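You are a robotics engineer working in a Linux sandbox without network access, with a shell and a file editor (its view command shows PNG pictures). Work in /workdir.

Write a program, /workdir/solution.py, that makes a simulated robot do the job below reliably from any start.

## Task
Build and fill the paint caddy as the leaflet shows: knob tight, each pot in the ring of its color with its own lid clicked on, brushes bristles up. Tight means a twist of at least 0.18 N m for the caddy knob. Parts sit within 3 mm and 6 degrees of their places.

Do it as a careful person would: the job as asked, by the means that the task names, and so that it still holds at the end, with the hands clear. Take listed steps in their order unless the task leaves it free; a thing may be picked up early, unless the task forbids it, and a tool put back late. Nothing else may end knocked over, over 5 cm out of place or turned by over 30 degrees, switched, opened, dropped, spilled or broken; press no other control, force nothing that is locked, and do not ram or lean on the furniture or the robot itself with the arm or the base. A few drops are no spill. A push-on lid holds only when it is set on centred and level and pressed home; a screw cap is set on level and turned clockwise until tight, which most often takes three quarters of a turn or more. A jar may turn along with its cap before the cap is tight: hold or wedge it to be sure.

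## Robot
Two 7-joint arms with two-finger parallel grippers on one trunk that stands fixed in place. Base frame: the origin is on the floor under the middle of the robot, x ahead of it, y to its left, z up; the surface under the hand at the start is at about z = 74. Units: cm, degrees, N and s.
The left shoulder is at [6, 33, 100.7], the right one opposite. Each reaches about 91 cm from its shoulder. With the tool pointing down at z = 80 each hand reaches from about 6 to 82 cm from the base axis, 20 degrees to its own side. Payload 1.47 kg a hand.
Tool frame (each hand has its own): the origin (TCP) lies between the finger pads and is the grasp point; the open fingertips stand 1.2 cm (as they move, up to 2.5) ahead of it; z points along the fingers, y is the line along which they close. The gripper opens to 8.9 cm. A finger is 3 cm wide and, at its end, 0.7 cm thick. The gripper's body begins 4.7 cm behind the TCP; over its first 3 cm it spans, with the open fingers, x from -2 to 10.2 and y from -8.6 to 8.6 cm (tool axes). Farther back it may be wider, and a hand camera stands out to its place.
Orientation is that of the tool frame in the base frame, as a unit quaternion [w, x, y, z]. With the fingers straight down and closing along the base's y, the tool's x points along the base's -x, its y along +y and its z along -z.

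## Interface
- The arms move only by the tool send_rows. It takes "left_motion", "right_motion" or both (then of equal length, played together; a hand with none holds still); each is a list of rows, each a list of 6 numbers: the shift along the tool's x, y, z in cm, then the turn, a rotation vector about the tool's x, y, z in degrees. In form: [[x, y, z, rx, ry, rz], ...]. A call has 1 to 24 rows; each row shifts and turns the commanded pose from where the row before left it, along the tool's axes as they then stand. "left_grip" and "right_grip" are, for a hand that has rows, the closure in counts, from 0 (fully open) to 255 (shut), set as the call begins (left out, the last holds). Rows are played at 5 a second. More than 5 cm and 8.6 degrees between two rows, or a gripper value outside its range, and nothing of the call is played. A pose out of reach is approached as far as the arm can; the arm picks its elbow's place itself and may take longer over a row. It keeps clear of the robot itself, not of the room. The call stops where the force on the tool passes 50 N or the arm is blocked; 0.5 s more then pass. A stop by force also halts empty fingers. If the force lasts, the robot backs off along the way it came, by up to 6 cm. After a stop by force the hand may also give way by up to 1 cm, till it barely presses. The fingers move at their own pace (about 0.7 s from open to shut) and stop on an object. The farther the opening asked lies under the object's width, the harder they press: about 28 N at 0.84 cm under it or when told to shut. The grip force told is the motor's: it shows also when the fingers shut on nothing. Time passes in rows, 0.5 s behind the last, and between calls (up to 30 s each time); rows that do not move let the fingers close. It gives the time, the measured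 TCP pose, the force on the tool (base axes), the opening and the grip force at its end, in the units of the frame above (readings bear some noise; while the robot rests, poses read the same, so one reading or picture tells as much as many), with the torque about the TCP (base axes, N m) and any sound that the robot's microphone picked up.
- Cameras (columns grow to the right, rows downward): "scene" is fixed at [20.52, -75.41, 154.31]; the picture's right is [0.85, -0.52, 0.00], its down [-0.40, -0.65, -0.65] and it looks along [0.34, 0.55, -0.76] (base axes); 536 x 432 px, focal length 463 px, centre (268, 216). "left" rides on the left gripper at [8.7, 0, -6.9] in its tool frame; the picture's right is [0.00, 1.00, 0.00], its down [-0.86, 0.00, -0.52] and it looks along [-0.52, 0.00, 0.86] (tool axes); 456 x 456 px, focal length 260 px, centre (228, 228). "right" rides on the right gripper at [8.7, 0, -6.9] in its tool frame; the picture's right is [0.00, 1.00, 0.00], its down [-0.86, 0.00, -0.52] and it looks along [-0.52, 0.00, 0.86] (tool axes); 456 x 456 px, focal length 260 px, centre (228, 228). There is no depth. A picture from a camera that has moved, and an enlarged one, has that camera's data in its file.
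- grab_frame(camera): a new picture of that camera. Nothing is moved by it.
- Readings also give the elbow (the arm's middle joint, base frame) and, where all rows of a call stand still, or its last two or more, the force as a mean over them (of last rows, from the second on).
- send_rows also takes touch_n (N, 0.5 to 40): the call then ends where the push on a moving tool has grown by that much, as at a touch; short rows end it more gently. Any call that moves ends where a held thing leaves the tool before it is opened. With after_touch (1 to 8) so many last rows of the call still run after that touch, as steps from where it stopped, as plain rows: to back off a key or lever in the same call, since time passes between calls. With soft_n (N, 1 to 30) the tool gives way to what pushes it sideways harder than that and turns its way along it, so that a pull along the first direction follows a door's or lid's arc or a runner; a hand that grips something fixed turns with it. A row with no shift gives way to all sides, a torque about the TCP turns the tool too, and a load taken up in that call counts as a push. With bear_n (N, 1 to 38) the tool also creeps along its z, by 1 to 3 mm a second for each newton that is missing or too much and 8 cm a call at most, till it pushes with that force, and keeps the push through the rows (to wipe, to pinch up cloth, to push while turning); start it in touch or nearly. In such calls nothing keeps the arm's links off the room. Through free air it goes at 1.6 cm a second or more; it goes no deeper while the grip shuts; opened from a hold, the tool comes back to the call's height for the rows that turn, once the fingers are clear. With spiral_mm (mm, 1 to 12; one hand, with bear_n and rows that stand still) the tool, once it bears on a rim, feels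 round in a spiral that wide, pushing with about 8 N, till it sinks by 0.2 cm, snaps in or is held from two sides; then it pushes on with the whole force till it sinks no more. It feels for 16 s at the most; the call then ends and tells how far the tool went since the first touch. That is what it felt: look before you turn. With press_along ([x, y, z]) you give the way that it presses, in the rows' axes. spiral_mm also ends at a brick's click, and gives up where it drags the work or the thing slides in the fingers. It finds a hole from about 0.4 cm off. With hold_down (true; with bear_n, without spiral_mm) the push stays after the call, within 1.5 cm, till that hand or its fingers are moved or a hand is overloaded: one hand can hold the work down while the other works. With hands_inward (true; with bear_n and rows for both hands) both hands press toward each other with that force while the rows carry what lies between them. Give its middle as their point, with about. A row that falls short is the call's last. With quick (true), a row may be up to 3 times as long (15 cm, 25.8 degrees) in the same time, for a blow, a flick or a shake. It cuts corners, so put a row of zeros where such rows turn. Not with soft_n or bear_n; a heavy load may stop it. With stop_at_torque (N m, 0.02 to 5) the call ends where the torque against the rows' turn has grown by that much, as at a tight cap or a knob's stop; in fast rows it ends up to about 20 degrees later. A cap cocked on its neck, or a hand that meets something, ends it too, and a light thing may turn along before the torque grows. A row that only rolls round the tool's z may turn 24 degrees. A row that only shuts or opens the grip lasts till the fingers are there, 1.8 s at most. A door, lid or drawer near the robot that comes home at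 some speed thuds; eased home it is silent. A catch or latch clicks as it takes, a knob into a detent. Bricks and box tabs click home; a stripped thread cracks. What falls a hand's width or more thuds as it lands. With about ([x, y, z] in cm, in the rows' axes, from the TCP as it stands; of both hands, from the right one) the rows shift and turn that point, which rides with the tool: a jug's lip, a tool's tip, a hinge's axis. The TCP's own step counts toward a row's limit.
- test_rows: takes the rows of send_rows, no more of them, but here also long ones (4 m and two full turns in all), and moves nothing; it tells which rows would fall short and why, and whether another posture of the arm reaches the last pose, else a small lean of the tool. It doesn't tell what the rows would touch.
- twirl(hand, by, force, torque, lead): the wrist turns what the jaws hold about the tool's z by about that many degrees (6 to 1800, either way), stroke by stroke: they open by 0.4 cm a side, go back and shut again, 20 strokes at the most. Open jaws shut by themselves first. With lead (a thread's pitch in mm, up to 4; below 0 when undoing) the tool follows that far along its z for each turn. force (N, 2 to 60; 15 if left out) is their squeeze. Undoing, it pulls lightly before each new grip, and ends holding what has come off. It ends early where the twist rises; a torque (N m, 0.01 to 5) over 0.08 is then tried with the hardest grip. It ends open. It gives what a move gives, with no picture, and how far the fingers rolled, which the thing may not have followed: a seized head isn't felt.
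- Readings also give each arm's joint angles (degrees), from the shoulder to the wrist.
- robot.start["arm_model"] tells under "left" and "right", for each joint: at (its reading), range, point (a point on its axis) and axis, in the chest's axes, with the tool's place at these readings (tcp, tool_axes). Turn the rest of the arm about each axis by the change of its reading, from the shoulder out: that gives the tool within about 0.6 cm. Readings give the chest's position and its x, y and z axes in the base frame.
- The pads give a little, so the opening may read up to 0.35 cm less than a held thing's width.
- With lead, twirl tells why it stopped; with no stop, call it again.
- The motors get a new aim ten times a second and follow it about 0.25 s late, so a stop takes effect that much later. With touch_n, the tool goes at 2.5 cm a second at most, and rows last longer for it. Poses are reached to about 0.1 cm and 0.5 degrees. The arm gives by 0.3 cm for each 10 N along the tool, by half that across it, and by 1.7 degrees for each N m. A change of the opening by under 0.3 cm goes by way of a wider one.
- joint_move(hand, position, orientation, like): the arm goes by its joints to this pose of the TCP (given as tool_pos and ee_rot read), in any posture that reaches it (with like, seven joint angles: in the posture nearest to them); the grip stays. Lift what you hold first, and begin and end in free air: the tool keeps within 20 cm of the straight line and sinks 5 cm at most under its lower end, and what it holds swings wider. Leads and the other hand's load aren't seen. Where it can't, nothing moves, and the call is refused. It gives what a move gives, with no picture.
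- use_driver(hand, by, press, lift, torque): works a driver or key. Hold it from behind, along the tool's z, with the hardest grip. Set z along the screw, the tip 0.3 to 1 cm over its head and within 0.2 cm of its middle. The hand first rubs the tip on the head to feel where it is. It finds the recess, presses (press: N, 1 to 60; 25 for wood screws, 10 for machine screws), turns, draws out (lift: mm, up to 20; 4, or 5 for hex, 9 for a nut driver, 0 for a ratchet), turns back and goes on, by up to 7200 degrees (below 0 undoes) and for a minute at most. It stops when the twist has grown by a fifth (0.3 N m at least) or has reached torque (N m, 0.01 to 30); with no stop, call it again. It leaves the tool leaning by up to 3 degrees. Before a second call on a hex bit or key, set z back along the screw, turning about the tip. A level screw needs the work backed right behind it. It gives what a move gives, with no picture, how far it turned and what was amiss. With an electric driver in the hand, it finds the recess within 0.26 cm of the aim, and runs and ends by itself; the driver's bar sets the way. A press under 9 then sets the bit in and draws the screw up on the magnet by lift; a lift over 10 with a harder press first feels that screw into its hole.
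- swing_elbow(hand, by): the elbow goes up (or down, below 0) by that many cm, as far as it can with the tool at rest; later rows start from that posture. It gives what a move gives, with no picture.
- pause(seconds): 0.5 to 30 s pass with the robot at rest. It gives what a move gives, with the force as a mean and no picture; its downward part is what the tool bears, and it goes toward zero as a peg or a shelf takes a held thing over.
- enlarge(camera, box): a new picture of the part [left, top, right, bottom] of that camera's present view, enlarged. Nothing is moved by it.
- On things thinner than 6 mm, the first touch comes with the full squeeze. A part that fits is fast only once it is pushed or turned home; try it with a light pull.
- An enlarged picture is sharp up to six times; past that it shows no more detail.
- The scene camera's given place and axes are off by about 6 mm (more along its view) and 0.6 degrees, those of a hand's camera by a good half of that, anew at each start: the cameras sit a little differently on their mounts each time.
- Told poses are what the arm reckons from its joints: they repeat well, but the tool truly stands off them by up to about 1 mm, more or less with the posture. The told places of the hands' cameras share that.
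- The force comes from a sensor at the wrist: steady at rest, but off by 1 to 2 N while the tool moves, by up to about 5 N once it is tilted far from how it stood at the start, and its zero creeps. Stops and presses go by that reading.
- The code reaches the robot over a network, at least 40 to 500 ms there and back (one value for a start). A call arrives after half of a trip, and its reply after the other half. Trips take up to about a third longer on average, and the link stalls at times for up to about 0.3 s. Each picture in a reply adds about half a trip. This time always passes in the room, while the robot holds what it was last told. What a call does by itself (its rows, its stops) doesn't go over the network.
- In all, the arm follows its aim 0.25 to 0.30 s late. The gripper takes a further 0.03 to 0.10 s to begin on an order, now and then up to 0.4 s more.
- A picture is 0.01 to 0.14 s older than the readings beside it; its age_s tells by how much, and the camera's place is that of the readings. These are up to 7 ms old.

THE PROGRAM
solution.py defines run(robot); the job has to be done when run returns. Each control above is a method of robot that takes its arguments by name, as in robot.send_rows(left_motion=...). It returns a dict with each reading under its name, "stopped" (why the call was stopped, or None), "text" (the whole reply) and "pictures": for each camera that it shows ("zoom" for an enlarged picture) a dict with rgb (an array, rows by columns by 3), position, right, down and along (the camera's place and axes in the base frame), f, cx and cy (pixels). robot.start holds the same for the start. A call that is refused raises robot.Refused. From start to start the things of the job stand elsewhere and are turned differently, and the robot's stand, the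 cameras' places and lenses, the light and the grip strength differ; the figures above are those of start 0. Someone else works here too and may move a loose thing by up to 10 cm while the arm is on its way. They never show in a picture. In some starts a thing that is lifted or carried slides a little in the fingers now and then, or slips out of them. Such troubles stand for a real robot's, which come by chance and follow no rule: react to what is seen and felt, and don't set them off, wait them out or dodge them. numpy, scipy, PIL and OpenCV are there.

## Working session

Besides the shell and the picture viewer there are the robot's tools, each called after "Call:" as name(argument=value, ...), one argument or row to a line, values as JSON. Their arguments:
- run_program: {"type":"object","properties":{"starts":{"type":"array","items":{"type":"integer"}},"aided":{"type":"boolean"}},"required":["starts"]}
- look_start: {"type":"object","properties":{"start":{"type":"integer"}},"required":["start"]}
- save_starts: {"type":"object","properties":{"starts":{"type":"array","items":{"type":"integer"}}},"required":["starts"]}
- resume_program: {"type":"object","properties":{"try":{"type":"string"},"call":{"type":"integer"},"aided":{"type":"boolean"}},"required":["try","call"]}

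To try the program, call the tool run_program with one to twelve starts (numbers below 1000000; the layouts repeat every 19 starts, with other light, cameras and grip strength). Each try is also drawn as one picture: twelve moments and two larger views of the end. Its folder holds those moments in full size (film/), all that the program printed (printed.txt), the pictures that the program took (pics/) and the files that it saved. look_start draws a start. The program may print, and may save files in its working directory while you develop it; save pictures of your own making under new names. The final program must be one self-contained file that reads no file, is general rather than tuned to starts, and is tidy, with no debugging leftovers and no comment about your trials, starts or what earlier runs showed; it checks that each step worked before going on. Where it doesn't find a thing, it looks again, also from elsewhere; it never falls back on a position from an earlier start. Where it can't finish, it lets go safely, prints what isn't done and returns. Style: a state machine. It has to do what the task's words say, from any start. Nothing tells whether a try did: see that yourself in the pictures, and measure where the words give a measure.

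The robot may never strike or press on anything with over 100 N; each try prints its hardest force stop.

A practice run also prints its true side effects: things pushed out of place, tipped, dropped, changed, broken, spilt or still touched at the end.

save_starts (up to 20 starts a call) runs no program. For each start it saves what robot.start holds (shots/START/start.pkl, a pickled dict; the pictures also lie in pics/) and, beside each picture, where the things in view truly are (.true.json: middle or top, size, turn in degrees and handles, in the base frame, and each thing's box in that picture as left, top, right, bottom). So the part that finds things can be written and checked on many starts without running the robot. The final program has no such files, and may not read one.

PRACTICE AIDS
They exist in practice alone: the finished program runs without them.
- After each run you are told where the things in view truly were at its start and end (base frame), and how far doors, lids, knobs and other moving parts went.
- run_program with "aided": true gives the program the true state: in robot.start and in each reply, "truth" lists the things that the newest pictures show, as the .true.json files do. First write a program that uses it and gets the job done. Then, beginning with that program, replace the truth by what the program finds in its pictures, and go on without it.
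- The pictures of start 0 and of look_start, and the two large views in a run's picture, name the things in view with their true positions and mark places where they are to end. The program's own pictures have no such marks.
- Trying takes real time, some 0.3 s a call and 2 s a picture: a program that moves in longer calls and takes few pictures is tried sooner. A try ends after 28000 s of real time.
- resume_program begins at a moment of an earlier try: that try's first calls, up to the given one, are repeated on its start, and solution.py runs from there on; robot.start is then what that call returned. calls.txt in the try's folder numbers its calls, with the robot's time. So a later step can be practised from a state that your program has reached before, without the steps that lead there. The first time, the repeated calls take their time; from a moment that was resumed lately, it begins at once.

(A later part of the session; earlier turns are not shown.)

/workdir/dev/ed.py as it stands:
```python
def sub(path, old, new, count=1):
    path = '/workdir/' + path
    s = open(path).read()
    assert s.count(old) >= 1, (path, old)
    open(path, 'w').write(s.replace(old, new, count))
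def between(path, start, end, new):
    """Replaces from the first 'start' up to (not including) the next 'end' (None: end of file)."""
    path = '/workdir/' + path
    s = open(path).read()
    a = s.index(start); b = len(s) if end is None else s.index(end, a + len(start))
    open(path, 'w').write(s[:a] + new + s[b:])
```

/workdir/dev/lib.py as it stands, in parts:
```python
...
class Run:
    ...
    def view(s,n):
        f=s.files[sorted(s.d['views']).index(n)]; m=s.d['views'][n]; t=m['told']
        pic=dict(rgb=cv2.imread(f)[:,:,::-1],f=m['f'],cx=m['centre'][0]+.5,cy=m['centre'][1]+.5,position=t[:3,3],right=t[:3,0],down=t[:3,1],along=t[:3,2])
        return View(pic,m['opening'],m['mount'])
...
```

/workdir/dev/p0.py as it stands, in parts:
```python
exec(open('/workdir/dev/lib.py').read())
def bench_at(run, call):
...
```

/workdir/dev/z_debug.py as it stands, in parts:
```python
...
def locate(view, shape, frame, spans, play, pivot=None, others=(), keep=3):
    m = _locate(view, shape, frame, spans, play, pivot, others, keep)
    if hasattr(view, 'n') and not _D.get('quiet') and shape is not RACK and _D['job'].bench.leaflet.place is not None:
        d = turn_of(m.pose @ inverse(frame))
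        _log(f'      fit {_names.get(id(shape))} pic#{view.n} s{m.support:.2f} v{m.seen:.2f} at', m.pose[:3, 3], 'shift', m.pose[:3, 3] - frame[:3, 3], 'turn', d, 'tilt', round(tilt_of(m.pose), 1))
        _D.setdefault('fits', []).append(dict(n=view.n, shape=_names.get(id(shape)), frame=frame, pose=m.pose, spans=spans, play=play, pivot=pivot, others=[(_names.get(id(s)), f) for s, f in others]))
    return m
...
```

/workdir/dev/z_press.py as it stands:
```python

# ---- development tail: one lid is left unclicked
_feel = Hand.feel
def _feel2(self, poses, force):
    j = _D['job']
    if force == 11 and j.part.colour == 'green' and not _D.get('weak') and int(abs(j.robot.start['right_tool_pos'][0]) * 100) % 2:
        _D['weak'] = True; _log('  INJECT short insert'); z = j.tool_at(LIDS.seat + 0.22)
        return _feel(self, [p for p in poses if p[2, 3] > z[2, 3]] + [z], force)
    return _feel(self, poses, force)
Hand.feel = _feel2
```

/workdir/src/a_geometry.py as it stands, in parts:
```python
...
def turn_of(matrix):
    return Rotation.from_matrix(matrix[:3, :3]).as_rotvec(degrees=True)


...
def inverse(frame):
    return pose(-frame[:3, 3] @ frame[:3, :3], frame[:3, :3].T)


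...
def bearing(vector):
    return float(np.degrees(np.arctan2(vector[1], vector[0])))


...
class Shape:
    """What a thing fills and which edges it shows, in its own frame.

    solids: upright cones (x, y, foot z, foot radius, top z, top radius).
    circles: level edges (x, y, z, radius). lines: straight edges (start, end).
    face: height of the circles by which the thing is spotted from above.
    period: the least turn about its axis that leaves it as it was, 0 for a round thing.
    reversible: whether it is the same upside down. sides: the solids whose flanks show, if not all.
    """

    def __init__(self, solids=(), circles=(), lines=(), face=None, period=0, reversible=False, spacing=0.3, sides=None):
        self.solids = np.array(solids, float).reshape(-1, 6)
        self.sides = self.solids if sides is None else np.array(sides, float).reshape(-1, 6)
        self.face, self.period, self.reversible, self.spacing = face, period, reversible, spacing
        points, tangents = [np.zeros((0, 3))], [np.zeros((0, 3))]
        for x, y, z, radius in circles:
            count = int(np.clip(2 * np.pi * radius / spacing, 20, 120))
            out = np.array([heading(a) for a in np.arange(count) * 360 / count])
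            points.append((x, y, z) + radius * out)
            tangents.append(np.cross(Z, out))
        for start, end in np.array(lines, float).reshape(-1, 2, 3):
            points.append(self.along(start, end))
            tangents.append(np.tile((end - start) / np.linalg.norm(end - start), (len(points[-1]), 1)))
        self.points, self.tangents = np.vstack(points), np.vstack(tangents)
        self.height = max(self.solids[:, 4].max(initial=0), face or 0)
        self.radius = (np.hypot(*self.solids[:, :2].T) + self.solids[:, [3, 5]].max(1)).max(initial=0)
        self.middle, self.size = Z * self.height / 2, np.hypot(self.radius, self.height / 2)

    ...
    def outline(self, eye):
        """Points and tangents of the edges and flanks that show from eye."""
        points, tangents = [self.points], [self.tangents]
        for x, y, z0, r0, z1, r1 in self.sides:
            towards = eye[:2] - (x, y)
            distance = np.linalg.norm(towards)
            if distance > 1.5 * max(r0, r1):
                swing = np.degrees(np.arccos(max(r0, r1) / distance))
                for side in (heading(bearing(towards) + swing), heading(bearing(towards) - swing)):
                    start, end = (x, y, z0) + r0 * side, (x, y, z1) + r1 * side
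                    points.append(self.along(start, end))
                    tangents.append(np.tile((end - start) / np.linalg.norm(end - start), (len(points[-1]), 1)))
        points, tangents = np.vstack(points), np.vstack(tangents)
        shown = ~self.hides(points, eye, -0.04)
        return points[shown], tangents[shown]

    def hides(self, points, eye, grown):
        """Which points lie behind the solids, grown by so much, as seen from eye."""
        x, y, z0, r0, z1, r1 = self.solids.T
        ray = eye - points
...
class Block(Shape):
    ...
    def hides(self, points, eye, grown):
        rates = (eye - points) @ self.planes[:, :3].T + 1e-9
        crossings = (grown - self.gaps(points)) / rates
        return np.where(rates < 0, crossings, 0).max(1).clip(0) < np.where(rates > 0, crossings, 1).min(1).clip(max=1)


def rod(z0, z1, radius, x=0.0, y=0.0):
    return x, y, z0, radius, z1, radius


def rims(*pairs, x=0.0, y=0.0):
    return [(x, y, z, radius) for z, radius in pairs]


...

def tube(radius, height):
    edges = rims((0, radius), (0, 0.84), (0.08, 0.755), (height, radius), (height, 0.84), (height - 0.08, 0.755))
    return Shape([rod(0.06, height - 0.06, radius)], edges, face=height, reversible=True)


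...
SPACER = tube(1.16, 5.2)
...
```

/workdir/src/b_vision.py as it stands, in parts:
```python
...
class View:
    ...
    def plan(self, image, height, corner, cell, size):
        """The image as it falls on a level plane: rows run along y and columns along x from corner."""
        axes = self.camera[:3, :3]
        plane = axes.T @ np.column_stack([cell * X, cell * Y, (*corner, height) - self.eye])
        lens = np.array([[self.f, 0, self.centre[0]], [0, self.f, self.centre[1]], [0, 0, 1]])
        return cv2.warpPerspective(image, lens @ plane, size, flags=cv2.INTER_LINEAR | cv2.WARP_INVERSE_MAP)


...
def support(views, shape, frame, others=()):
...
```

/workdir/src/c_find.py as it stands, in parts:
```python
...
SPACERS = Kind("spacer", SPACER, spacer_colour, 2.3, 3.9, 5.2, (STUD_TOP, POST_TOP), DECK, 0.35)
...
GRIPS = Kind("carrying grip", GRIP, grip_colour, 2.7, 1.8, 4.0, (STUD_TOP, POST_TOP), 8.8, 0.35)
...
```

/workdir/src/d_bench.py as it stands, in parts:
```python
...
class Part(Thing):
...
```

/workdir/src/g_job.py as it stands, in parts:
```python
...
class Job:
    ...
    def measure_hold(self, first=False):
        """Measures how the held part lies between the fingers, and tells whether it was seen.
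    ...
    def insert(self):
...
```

```bash
cd /workdir; cat > dev/h9.py <<'E'
exec(open('/workdir/dev/lib.py').read())
# replay of the hold measurement for tubes, without and with the bore
class FH:
    def __init__(s,v): s.v=v; s.tool=v.tool
    def look(s,*a): return s.v
import types
def replay(r,f):
    v=r.view(f['n']); j=Job.__new__(Job); shape=globals()[f['shape']]
    j.part=Part(shape,kind=SPACERS if shape is SPACER else GRIPS); j.hand=FH(v); j.jolted=False
    j.bench=types.SimpleNamespace(obstacles=lambda:[(globals()[a],b) for a,b in f['others']])
    g=inverse(f['frame'])@v.tool; j.plan=types.SimpleNamespace(grasp=g)
    o=[]; global likeliest; L=likeliest
    def l2(op): o.append('/'.join(f'{m.support:.2f}' for _,m in op)); return L(op)
    likeliest=l2; j.measure_hold(f['hold']); likeliest=L
    a,b=inverse(g),inverse(j.plan.grasp)
    return f"{o[0]:25s} d{b[:3,3]-a[:3,3]} sw{turn_of(b@inverse(a))[1]:5.1f}", round(bearing((-g[2,2],g[0,2])))
for name in sys.argv[1:]:
    r=Run(name)
    for f in r.d['fits']:
        if 'hold' in f and f['shape'] in('SPACER','GRIP'):
            shape=globals()[f['shape']]; out=[]
            for b in (0,0.755):
                shape.bore=b; s,lean=replay(r,f); out.append(s)
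            if out[0]!=out[1]: print(name[4:],f['n'],f['shape'][:2],lean,out[0],'|',out[1])
E
python3 - <<'E'
import sys; sys.path.insert(0,'dev')
from ed import *
sub('src/a_geometry.py','''    reversible: whether it is the same upside down. sides: the solids whose flanks show, if not all.
    """

    def __init__(self, solids=(), circles=(), lines=(), face=None, period=0, reversible=False, spacing=0.3, sides=None):
''','''    bore: the radius of the hole through it, if it is a tube. sides: the solids whose flanks show, if not all.
    """

    def __init__(self, solids=(), circles=(), lines=(), face=None, period=0, bore=0.0, spacing=0.3, sides=None):
''')
sub('src/a_geometry.py','''        self.face, self.period, self.reversible, self.spacing = face, period, reversible, spacing
''','''        self.face, self.period, self.bore, self.reversible, self.spacing = face, period, bore, bore > 0, spacing
''')
sub('src/a_geometry.py','''        shown = ~self.hides(points, eye, -0.04)
        return points[shown], tangents[shown]
''','''        shown = ~self.hides(points, eye, -0.04)
        if self.bore and not 0 < eye[2] < self.height:
            mouth = points + (eye - points) * (self.height * (eye[2] > 0) - points[:, 2:]) / (eye[2] - points[:, 2:])
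            shown |= np.maximum(np.hypot(*points[:, :2].T), np.hypot(*mouth[:, :2].T) + 0.08) < self.bore + 0.01
        return points[shown], tangents[shown]
''')
sub('src/a_geometry.py','''def tube(radius, height):
    edges = rims((0, radius), (0, 0.84), (0.08, 0.755), (height, radius), (height, 0.84), (height - 0.08, 0.755))
    return Shape([rod(0.06, height - 0.06, radius)], edges, face=height, reversible=True)
''','''def tube(radius, height, bore=0.755):
    edges = rims((0, radius), (0, 0.84), (0.08, bore), (height, radius), (height, 0.84), (height - 0.08, bore))
    return Shape([rod(0.06, height - 0.06, radius)], edges, face=height, bore=bore)
''')
E
grep -n reversible src/*.py | cut -c1-140; nproc; export OMP_NUM_THREADS=1; for r in 022_start109 022_start100 022_start102 022_start103 022_start104 022_start105 022_start107 022_start108 021_start56 021_start63 021_start68; do echo $r; done | xargs -P 4 -n 1 python3 dev/h9.py 2>&1 | cut -c1-190
```

```text
src/a_geometry.py:115:        self.face, self.period, self.bore, self.reversible, self.spacing = face, period, bore, bore > 0, spacing
src/a_geometry.py:184:        return spins + [self.flip @ spin for spin in spins if self.reversible]
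src/c_find.py:295:    for tilt in tilts if shape.reversible else np.r_[tilts, 90 + tilts[1:]]:
src/d_bench.py:104:        if part.shape.reversible and tilt_of(frame) > 90:
2
start104 67 SP 35 0.62/0.62/0.65/0.72       d[-0.05 -0.01  0.08] sw -0.0 | 0.62/0.62/0.63/0.63       d[-0.05 -0.01  0.08] sw  0.0
start104 70 SP 35 0.87/0.86                 d[-0.  0.  0.] sw -0.0 | 0.86/0.86                 d[-0.  0.  0.] sw -0.0
start104 73 SP 35 0.86/0.86                 d[-0.  0.  0.] sw  0.0 | 0.85/0.85                 d[-0.  0.  0.] sw  0.0
start109 69 SP 35 0.62/0.62/0.78/0.78       d[-0.66 -0.01 -0.28] sw -8.3 | 0.65/0.64/0.67/0.67       d[-0.01 -0.01  0.11] sw -0.0
start109 72 SP 43 0.81/0.81/0.81/0.81/0.81  d[-0. -0.  0.] sw -0.0 | 0.67/0.67/0.67/0.80/0.80  d[0.67 0.01 0.38] sw  8.4
start109 75 SP 43 0.81/0.81/0.81/0.83/0.81  d[-0.  0.  0.] sw -0.0 | 0.68/0.68/0.68/0.69/0.81  d[0.67 0.01 0.38] sw  8.4
start109 80 SP 43 0.79/0.71/0.79/0.82/0.82  d[ 0.06 -0.   -0.02] sw -0.0 | 0.65/0.59/0.65/0.82/0.69  d[0.51 0.05 0.25] sw  5.8
start109 83 SP 37 0.84/0.84/0.84/0.84/0.84  d[-0.  0.  0.] sw -0.0 | 0.85/0.84/0.85/0.85/0.85  d[-0.  0.  0.] sw -0.0
start109 86 SP 37 0.85/0.86                 d[-0.  0.  0.] sw -0.0 | 0.86/0.86                 d[-0.  0.  0.] sw -0.0
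start109 91 SP 37 0.66/0.62/0.66/0.81/0.82  d[-0.45 -0.01 -0.38] sw -6.9 | 0.62/0.59/0.62/0.82/0.69  d[-0.25  0.01 -0.23] sw -4.1
start109 97 SP 44 0.73/0.73/0.73/0.73/0.73  d[-0.  0.  0.] sw -0.0 | 0.60/0.60/0.60/0.74/0.74  d[0.18 0.03 0.15] sw  2.7
```

```bash
cd /workdir; cat > dev/h10.py <<'E'
exec(open('/workdir/dev/lib.py').read())
for name in sys.argv[1:]:
    r=Run(name)
    for f in r.d['fits']:
        if 'hold' not in f and f['shape'] in('SPACER','GRIP'):
            shape=globals()[f['shape']]; out=[]; v=r.view(f['n'])
            for b in (0,0.755):
                shape.bore=b; m=support([v],shape,f['pose'],[(globals()[a],b) for a,b in f['others']]); out.append((round(m.support,2),m.count))
            if out[0]!=out[1] and out[0][0]>0.5: print(name[9:],f['n'],f['shape'][:2],out,end=' ; ')
E
export OMP_NUM_THREADS=1; python3 dev/h10.py 022_start109 022_start100 022_start102 022_start103 022_start104 022_start105 022_start107 022_start108 021_start56 021_start63 021_start68; echo; cat src/c_find.py
```

```text
109 62 SP [(0.91, 107), (0.91, 115)] ; 109 64 SP [(0.93, 107), (0.93, 115)] ; 104 60 SP [(0.89, 107), (0.88, 114)] ; 104 62 SP [(0.93, 107), (0.93, 113)] ; 68 113 GR [(0.91, 106), (0.91, 107)] ; 


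# ------------------------------------------------------------------------------ finding things

BENCH = np.array([[22.0, -72.0], [104.0, 66.0]])        # the part of the table that is searched


def field_of(view, cell):
    """Corner and size of the grid of table cells that a view can show."""
    rows, columns = view.rgb.shape[:2]
    corners = np.array(list(itertools.product((0, columns), (0, rows))))
    rays = np.column_stack([(corners - view.centre) / view.f, np.ones(4)]) @ view.camera[:3, :3].T
    falls = np.maximum(-rays[:, 2:], 0.5 * np.linalg.norm(rays[:, :2], axis=1, keepdims=True))
    feet = np.vstack([view.eye[:2] + rays[:, :2] * (view.eye[2] - TABLE) / falls, view.eye[:2]])
    low, high = np.clip(feet.min(0), *BENCH), np.clip(feet.max(0), *BENCH)
    return low, tuple(int(n) for n in np.maximum((high - low) / cell, 8))


def peaks(scores, least, distance, count):
    rows, columns = np.nonzero((scores >= least) & (scores == cv2.dilate(scores, np.ones((distance, distance)))))
    order = np.argsort(-scores[rows, columns])[:count]
    return list(zip(rows[order], columns[order]))


def spot(view, shape, count, cell=0.14):
    """Likely poses of a shape that stands on the table, by the circles of its face."""
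    corner, size = field_of(view, cell)
    height = TABLE + shape.face
    edges = edge_field(cv2.GaussianBlur(view.plan(view.soft, height, corner, cell, size), (0, 0), 0.7), view.floor)
    edges *= view.plan(view.free, height, corner, cell, size)[..., None]
    on_face = shape.points[:, 2] == shape.face
    half = int(shape.radius / cell) + 2
    yaws = np.arange(0, shape.period, np.degrees(3 * cell / shape.radius)) if 0 < shape.period < 360 else [0]
    scores = []
    for yaw in yaws:
        cells = np.round(shape.points[on_face] @ rot(Z * yaw).T / cell).astype(int) + half
        kernel = np.zeros((2 * half + 1, 2 * half + 1, 2), np.float32)
        directions = -doubled(shape.tangents[on_face] @ rot(Z * yaw).T)
        np.add.at(kernel, (cells[:, 1], cells[:, 0]), directions / on_face.sum())
        scores.append(sum(cv2.filter2D(edges[..., k], -1, kernel[..., k], borderType=cv2.BORDER_CONSTANT)
                          for k in (0, 1)))
    scores = np.array(scores)
    return [standing(*(corner + cell * np.array([column, row])), yaws[scores[:, row, column].argmax()])
            for row, column in peaks(scores.max(0), 0.27, 11, count)]


def circle(z, *radii):
    return np.array([radius * heading(a) + Z * z for radius in radii for a in range(0, 360, 20)])


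class Look:
    """The colours on and round a shape that is laid over a picture."""

    def __init__(self, view, shape, frame, others=()):
        self.view, self.frame, self.others = view, frame, [(shape, frame), *others]
        self.towards = bearing(apply(inverse(frame), view.eye))
        self.ground = view.tint(apply(standing(*frame[:2, 3]), circle(0.1, shape.radius + 1.2)), self.others)

    def at(self, *points, vivid=False):
        return self.view.tint(apply(self.frame, np.vstack(points)), self.others, vivid)

    def flank(self, z0, z1, radius):
        return np.array([radius * heading(self.towards + a) + Z * z
                         for a in (-30, 0, 30) for z in np.linspace(z0, z1, 5)])

    def brightness(self, tint):
        return tint.value / self.ground.value


def pot_colour(look):
    neck = look.at(circle(3.85, 1.6))
    white = neck.saturation < 0.35 and look.brightness(neck) > 1.05
    return look.at(circle(3.85, 0.5, 0.9), look.flank(0.5, 2.5, 1.85), vivid=True).paint if white else None


def lid_colour(look):
    middle, edge = look.at(circle(1.2, 0.4, 0.9)), look.at(circle(1.2, 1.7))
    even = abs(middle.value - edge.value) < 0.25 * edge.value and abs(middle.saturation - edge.saturation) < 0.2
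    return look.at(circle(1.2, 0.9, 1.7), look.flank(0.3, 0.8, 2.1), vivid=True).paint if even else None


def spacer_colour(look):
    top, bore = look.at(circle(5.25, 1.0)), look.at(circle(5.25, 0.35))
    grey = top.saturation < 0.3 and look.brightness(top) > 0.95 and bore.value < 0.55 * top.value
    return "grey" if grey and not look.at(look.flank(1, 4.5, 1.2), vivid=True).near(10, 50, 0.25) else None


def grip_colour(look):
    body = look.at(circle(4.05, 1.1), look.flank(0.6, 3.5, 1.4), vivid=True)
    dark = look.brightness(body) < 1.05 and look.brightness(look.at(circle(4.05, 0.35))) < 0.45
    return "brown" if dark and body.near(0, 50, 0.08) else None


def knob_colour(look):
    beside = look.at(circle(2.45, 1.8))
    bare = beside.paint != "yellow" and look.brightness(beside) < 1.3
    return "gold" if bare and look.at(circle(2.45, 0.5, 1.1), vivid=True).near(45, 13, 0.4) else None


def holder_colour(look):
    rings = look.at(*(circle(0.75, 0.95) + (x, y, 0) for x, y in SOCKETS))
    return "black" if rings.saturation < 0.4 and look.brightness(rings) < 0.85 else None


def bristles_up(view, frame, others):
    """Whether the upper end of a brush that stands in frame is other than its teal handle."""
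    return not view.tint(apply(frame, np.outer(np.linspace(14.6, 16, 5), Z)), others).near(190, 18, 0.45)


@dataclass(frozen=True, eq=False)
class Kind:
    """A sort of part. It is gripped across width, between its heights low and high.

    On its way onto the base its underside meets something at the heights in gates. It ends at seat,
    and counts as home when it is seen within slack of that height. Upside down it is gripped across
    the width and to the depth in under. It has its own colour up to the height painted.
    """
    name: str
    shape: Shape
    colour_of: object
    width: float
    low: float
    high: float
    gates: tuple
    seat: float
    slack: float
    under: tuple = None
    painted: float = np.inf

    @property
    def upturned(self):
        """How it is gripped when it stands on its head, with heights from what is then its underside."""
        width, depth = self.under
        return replace(self, width=width, low=self.shape.height - depth, high=self.shape.height)

    def is_home(self, offset, leeway=1.0):
        """Whether a part with this pose in the frame of its seat sits there."""
        return (np.hypot(*offset[:2, 3]) < 0.2 + self.slack * leeway and abs(offset[2, 3]) < self.slack * leeway
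                and tilt_of(offset) < 3 + 2 * leeway)


SPACERS = Kind("spacer", SPACER, spacer_colour, 2.3, 3.9, 5.2, (STUD_TOP, POST_TOP), DECK, 0.35)
HOLDERS = Kind("brush holder", HOLDER, holder_colour, 2.3, 0.9, 1.8, (STUD_TOP, POST_TOP), 7.0, 0.35, (6.15, 0.8))
GRIPS = Kind("carrying grip", GRIP, grip_colour, 2.7, 1.8, 4.0, (STUD_TOP, POST_TOP), 8.8, 0.35)
KNOBS = Kind("knob", KNOB, knob_colour, 3.0, 1.0, 2.4, (STUD_TOP,), 12.9, 0.3, (2.4, 0.85))
POTS = Kind("pot", POT, pot_colour, 3.6, 1.8, 3.0, (RING_TOP,), DECK, 0.3, (3.6, 1.6), 3.0)
LIDS = Kind("lid", LID, lid_colour, 4.1, 0.3, 1.05, (5.6,), 4.9, 0.2, (4.1, 0.75))
BRUSHES = Kind("brush", BRUSH, None, 1.25, 11.75, 14.2, (7.7, SOCKET_TOP), 1.85, 0.75, None, 11.0)
LOOSE_KINDS = (POTS, LIDS, HOLDERS, GRIPS, SPACERS, KNOBS)              # the least mistakable first


@dataclass
class Sighting:
    kind: Kind
    colour: str
    pose: np.ndarray
    weight: float


def sightings(view, kinds, fixtures):
    """The parts of these kinds that stand loose in the picture, clear of the fixtures."""
    found = []
    for kind in kinds:
        shape = kind.shape
        for frame in spot(view, shape, 3 if shape.period else 14):
            clear = clearance(frame[None, :3, 3], fixtures, 1) >= 0.5
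            if not clear or not kind.colour_of(Look(view, shape, frame, fixtures)):
                continue
            play = 0.4, 0.4, 0.2, 0, 0, 3 * bool(shape.period)
            match = refine([view], shape, frame, frame, play, fixtures, (3, 2))
            look = Look(view, shape, match.pose, fixtures)
            colour = look.ground.saturation < 0.33 and kind.colour_of(look)
            alone = all(apart(match.pose, s.pose) > 1.0 + s.kind.shape.radius for s in found)
            if match.support > 0.6 and match.seen > 0.5 and alone and colour:
                weight = (match.support - 0.5) * match.seen * view.scale(frame[:3, 3])
                found.append(Sighting(kind, colour, on_table(match.pose), weight))
    return found


def pooled(found):
    """The sightings with those of one thing merged, the weightiest first."""
    groups = []
    for sighting in sorted(found, key=lambda s: -s.weight):
        for group in groups:
            if group.kind is sighting.kind and group.colour == sighting.colour and apart(group.pose, sighting.pose) < 2:
                group.weight += sighting.weight
                break
        else:
            groups.append(sighting)
    return sorted(groups, key=lambda group: -group.weight)


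def on_table(frame):
    return standing(*frame[:2, 3], yaw_of(frame))


def find_rack(view):
    """The match of the wooden brush rack anywhere in the picture, or None."""
    rim = np.array([(x, y, RACK_TOP) for x in np.linspace(-10.4, 10.4, 9) for y in (-1.5, 1.5)])
    for frame in spot(view, RACK, 3, 0.25):
        match = locate(view, RACK, frame, (0.6, 0.4, 0, 0, 0, 3), (0.5, 0.5, 0.3, 0, 0, 3), frame)
        wood = [view.tint(apply(match.pose, points)).near(32, 14, 0.25) for points in np.split(rim, 3)]
        if match.support > 0.45 and match.seen > 0.7 and all(wood):
            return match
    return None


def ring_agreement(view, frame):
    """The share of the visible ring tops that has the colour that it should have."""
    points = np.vstack([circle(RING_TOP, 2.1) + (x, y, 0) for x, y in RINGS.values()])
    points, hues = apply(frame, points), np.repeat(list(HUES.values()), len(points) // len(RINGS))
    colours = cv2.cvtColor(lookup(view.rgb, view.project(points))[None].astype(np.float32) / 255, cv2.COLOR_RGB2HSV)[0]
    shown = view.shows(points)
    return (shown & (abs(wrap(colours[:, 0] - hues)) < 16) & (colours[:, 1] > 0.3)).sum() / max(shown.sum(), 60)


def find_base(view, riders=()):
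    """The match of the caddy's base anywhere in the picture, or None. riders are the parts on it."""
    for frame in spot(view, BASE, 3, 0.25):
        frame = max((standing(*frame[:2, 3], yaw) for yaw in range(0, 360, 4)), key=lambda f: ring_agreement(view, f))
        others = [(part.shape, frame @ part.place) for part in riders]
        match = locate(view, BASE, frame, (0.6, 0.6, 0, 0, 0, 8), (0.5, 0.5, 0.4, 0.4, 0.4, 3), others=others)
        if match.support > 0.5 and ring_agreement(view, match.pose) > 0.45:
            return match
    return None


def best_of(find, views):
    return max(filter(None, map(find, views)), key=lambda match: match.support * match.seen, default=None)


def find_leaflet(views, base):
    """The leaflet's pose, from its lower and side edges in several pictures."""
    offsets = itertools.product(np.arange(6, 36, 0.6), np.arange(-24, 24, 0.8), [0])
    places = np.array(list(offsets)) + (*base[:2, 3], TABLE)
    yaws = np.arange(-24, 25, 2)
    scores = np.zeros((len(yaws), len(places)))
    for view in views:
        edges = cv2.GaussianBlur(edge_field(view.soft, 2 * view.floor) * view.free[..., None], (0, 0), 2.0)
        for row, yaw in zip(scores, yaws):
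            points, tangents = LEAFLET.points[::2] @ rot(Z * yaw).T, LEAFLET.tangents[::2] @ rot(Z * yaw).T
            points = places[:, None] + points
            row += (lookup(edges, view.project(points)) * doubled(view.normals(points, tangents))).sum((1, 2))
    row, column = np.unravel_index(scores.argmax(), scores.shape)
    return standing(*places[column, :2], yaws[row])


def base_as_seen(view, base):
    """The base's match in the picture of a camera that may sit well off its told place."""
    spans, play = (2, 2, 0, 0, 0, 6), (1, 1, 1, 1, 1, 3)
    matches = [locate(view, BASE, shifted(base, Z * rise), spans, play) for rise in np.arange(-1.5, 2, 0.6)]
    for _ in range(2):
        matches = [refine([view], BASE, match.pose, match.pose, play) for match in matches]
    return max(matches, key=lambda match: match.support)


def mount_error_from(views, base):
    """How far a hand's camera sits off its told place, from its pictures of the base. None if they disagree."""
    matches = [(view, base_as_seen(view, base)) for view in views]
    seen = [(view.told, inverse(view.camera) @ match.pose) for view, match in matches if match.support > 0.55]
    if len(seen) < max(2, len(views)):
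        return None

    def misfit(guess):
        back, error = inverse(standing(*guess[6:])), pose(guess[:3], rot(guess[3:6]))
        rests = [back @ told @ error @ local for told, local in seen]
        return np.concatenate([np.r_[rest[:3, 3] / 0.05, turn_of(rest) / 0.12] for rest in rests]
                              + [guess[:6] / 0.35, [(guess[9] - TABLE) / 0.1]])

    best = least_squares(misfit, np.r_[np.zeros(6), base[:2, 3], yaw_of(base), TABLE])
    return best.x[:6] if best.cost < 60 else None


# ------------------------------------------------------------------- finding a part that fell

# hue, how far from it, saturation from and to, brightness from and to (against the picture's median)
WINDOWS = {**{colour: (hue, 38 if colour == "green" else 18, 0.4, 1, 0.2, 9) for colour, hue in HUES.items()},
           "teal": (190, 18, 0.45, 1, 0.2, 9), "gold": (46, 13, 0.35, 1, 0.2, 9), "brown": (10, 35, 0.1, 1, 0, 1.0),
           "black": (0, 181, 0, 0.4, 0, 0.8), "grey": (0, 181, 0, 0.3, 0.5, 9)}


def colour_map(view, colour):
    """1 where the picture may show a part of this colour, else 0."""
    hue, saturation, value = cv2.split(cv2.cvtColor(view.soft ** 2, cv2.COLOR_RGB2HSV))
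    value = value / np.median(value[view.free > 0])
    middle, within, palest, fullest, darkest, brightest = WINDOWS[colour]
    return ((abs(wrap(hue - middle)) < within) & (saturation >= palest) & (saturation <= fullest)
            & (value >= darkest) & (value <= brightest)).astype(np.float32)


def all_ways_up(shape):
    """Turns that cover every way in which the shape can lie."""
    step = np.degrees(0.9 / shape.size)
    tilts = spread(0, 90, step)
    for tilt in tilts if shape.reversible else np.r_[tilts, 90 + tilts[1:]]:
        for azimuth in spread(0, 360, step / max(np.sin(np.radians(tilt)), 0.01))[1:]:
            for spin in spread(0, shape.period, step)[1:] if shape.period else [0]:
                yield rot(Z * azimuth) @ rot(Y * tilt) @ rot(Z * spin)


def at_rest(shape, frame, eye):
    """The pose on the bare table (upright, on its side or on its head) that looks most like frame from eye."""
    tilt, ray = tilt_of(frame), apply(frame, shape.middle) - eye
    axes = rot(heading(bearing(frame[:3, 2]) + 90) * (90 * round(tilt / 90) - tilt)) @ frame[:3, :3]
    height = TABLE - ((shape.skin - shape.middle) @ axes[2]).min()
    return pose(eye + ray * (height - eye[2]) / ray[2] - axes @ shape.middle, axes)


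class Finder:
    """Finds a part that may lie in any way, within reach of a point, in pictures from several sides."""

    def __init__(self, views, kind, colour, others, around, reach):
        self.views, self.kind, self.shape, self.others = views, kind, kind.shape, others
        self.around, self.reach = np.array([*around[:2], TABLE]), reach
        self.maps = [colour_map(view, colour) for view in views]
        self.backdrops = [self.backdrop(view) for view in views]

    def backdrop(self, view):
        """The points on the edges of the other things, and how clearly each one shows."""
        edges = [edges_of(view, *other, [rest for rest in self.others if rest is not other])[:2]
                 for other in self.others]
        points, tangents = (np.vstack(column) for column in zip(*edges))
        return points, agreement(view, points, tangents) if len(points) else np.zeros(0)

    def middles(self, cell=0.4):
        """Points with the part's colour and with edges near by, and whether another thing may prop it there."""
        shape, ticks = self.shape, np.arange(-self.reach, self.reach, cell)
        points = self.around + np.stack(np.meshgrid(ticks, ticks, np.arange(0.55, 11, cell)), -1).reshape(-1, 3)
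        votes, scores = np.zeros(len(points)), np.zeros(len(points))
        for view, colours in zip(self.views, self.maps):
            blur = min(shape.radius, 2) * view.scale(self.around)
            edgy = cv2.GaussianBlur(np.linalg.norm(view.edges, axis=2) * colours, (0, 0), 0.6 * blur)
            merit = cv2.GaussianBlur(colours, (0, 0), 0.35 * blur) * np.minimum(edgy / 0.08, 1)
            shown = view.shows(points, self.others)
            votes += shown
            scores += shown * np.log(lookup(merit, view.project(points)) + 0.02)
        likely = (votes >= 2) & (scores > votes * np.log(0.3))
        points, scores = points[likely], scores[likely] / votes[likely]
        propped = np.any([gaps_to(points, *other) < shape.size for other in self.others], axis=0)
        kept = np.flatnonzero(propped | (points[:, 2] < TABLE + shape.size))
        kept = kept[np.argsort(-scores[kept])[:12000 if shape.size < 3 else 2500]]
        return points[kept], propped[kept]

    def guesses(self):
        """Rough poses that suit the edges, best first."""
        shape, (points, propped), guesses = self.shape, self.middles(), []
        fields = [cv2.GaussianBlur(view.edges * view.free[..., None], (0, 0), 0.17 * view.scale(self.around))
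                  for view in self.views]
        for axes in all_ways_up(shape):
            air = points[:, 2] + ((shape.skin - shape.middle) @ axes[2]).min() - TABLE
            places = points[(air > -0.3) & (propped | (air < 0.3))]
            if len(places):
                scores, centre = np.zeros(len(places)), np.median(places, axis=0)
                for view, field in zip(self.views, fields):
                    edge, tangents = shape.outline((view.eye - centre) @ axes + shape.middle)
                    stride = 1 + len(edge) // 45
                    edge, tangents = (edge[::stride] - shape.middle) @ axes.T, tangents[::stride] @ axes.T
                    found = lookup(field, view.project(places[:, None] + edge))
                    scores += np.einsum("kni,ni->k", found, doubled(view.normals(centre + edge, tangents))) / len(edge)
                guesses += [(scores[k], pose(places[k] - axes @ shape.middle, axes)) for k in np.argsort(-scores)[:3]]
        distinct = []
        for _, frame in sorted(guesses, key=lambda guess: -guess[0]):
            if len(distinct) < 40 and all(np.linalg.norm(frame[:3, 3] - other[:3, 3]) > 0.9 for other in distinct):
                distinct.append(frame)
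        return distinct

    def colour_share(self, frame):
        """The share of the part's coloured body that has its colour in the pictures."""
        shape, painted = self.shape, self.kind.painted
        flesh = apply(frame, shape.skin[shape.skin[:, 2] < painted] * (0.8, 0.8, 0.9) + 0.1 * shape.middle)
        others = [(Shape(shape.solids[shape.solids[:, 2] > painted]), frame), *self.others]
        values = np.concatenate([lookup(colours, view.project(flesh))[view.shows(flesh, others)]
                                 for view, colours in zip(self.views, self.maps)])
        return values.sum() / max(len(values), 30)

    def seen_through(self, frame):
        """How clearly the edges of other things show where the part would hide them."""
        back = inverse(frame)
        values = np.concatenate([clearness[self.shape.hides(apply(back, points), apply(back, view.eye), -0.2)]
                                 for view, (points, clearness) in zip(self.views, self.backdrops)])
        return values.sum() / max(len(values), 40)

    def right_side_out(self, frame):
        """How well a lid's sides agree with the pictures: the open one is darker inside its rim."""
        agreed, weight = 0.01, 0.02
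        for view in self.views:
            eye = apply(inverse(frame), view.eye)
            rim, inside = (apply(frame, circle(LID.height * (eye[2] > 0), radius)) for radius in (1.87, 1.5))
            shown = view.shows(rim, self.others) & view.shows(inside, self.others)
            if shown.sum() > 5:
                light = [lookup(view.soft, view.project(ring[shown])).max(1) for ring in (rim, inside)]
                facing = (eye[2] / np.linalg.norm(eye)) ** 2
                agreed += facing * ((np.median(light[0] / light[1]) > 1.08) == (eye[2] < 0))
                weight += facing
        return agreed / weight

    def merit(self, match, doubt=0.0):
        """How much speaks for a match; 0 if it cannot be the part."""
        shape, frame = self.shape, match.pose
        twin = any(other is shape and np.linalg.norm(apply(place, shape.middle) - apply(frame, shape.middle)) < 1
                   for other, place in self.others)
        share = 0.0 if match.support < 0.45 or match.seen < 0.3 or twin else self.colour_share(frame)
        if share < 0.35 or self.seen_through(frame) > 0.7:
            return 0.0
        sides = 0.3 + 0.7 * self.right_side_out(frame) if self.kind is LIDS else 1.0
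        return (match.support - doubt - 0.3) * np.sqrt(match.seen * share) * sides

    def slid(self, frame):
        """The pose, shifted along its axis to where the part's colour shows best."""
        steps = sorted(spread(-self.shape.height / 4, self.shape.height / 4, 0.6), key=abs)
        return max((frame @ pose(Z * step) for step in (0, *steps)), key=lambda slid: round(self.colour_share(slid), 1))

    def fit(self, frame, shift, rise, sway):
        play = shift, shift, rise, sway, sway, 12 * bool(self.shape.period or tilt_of(frame) % 180 > 1)
        pivot = pose(apply(frame, self.shape.middle))
        return refine(self.views, self.shape, frame, pivot, play, self.others, (7, 5, 3, 2, 2))

    def best(self, berths, hunches):
        """The part's likeliest pose, or None. It sits in a berth, rests on the table or leans on something."""
        shape, eye = self.shape, np.mean([view.eye for view in self.views], axis=0)
        hunches = sorted(hunches, key=lambda frame: -support(self.views, shape, frame, self.others).support)[:6]
        free = [self.fit(frame, 0.5, 0.5, 12) for frame in hunches + self.guesses()]
        free = sorted(free, key=self.merit, reverse=True)[:8]
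        free += [self.fit(self.slid(match.pose @ shape.flip), 0.5, 0.5, 12) for match in free[:4]]
        options = [(-0.03, self.fit(frame, 0.1, 0.05, 1)) for frame in berths]
        for match in free:
            skin, resting = apply(match.pose, shape.skin), at_rest(shape, match.pose, eye)
            if clearance(skin, self.others, 1) < 0.6 and skin[:, 2].min() > TABLE - 0.4:
                options.append((0.04, match))
            if clearance(apply(resting, shape.skin), self.others, 1) > -0.4:
                options.append((0.0, self.fit(resting, 0.5, 0.05, 3 * (45 < tilt_of(resting) < 135))))
        doubt, match = max(options, key=lambda option: self.merit(option[1], option[0]))
        return match.pose if self.merit(match, doubt) > 0.13 else None
```

```bash
cd /workdir; python3 - <<'E'
import sys; sys.path.insert(0,'dev')
from ed import *
sub('src/a_geometry.py','''    bore: the radius of the hole through it, if it is a tube. sides: the solids whose flanks show, if not all.
''','''    bore: the radius of the hole through a tube, which is the same upside down.
    sides: the solids whose flanks show, if not all.
''')
E
sh dev/build.sh dev/z_debug.py dev/z_press.py; cp -r src src_023
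```

```text
2429 solution.py
```

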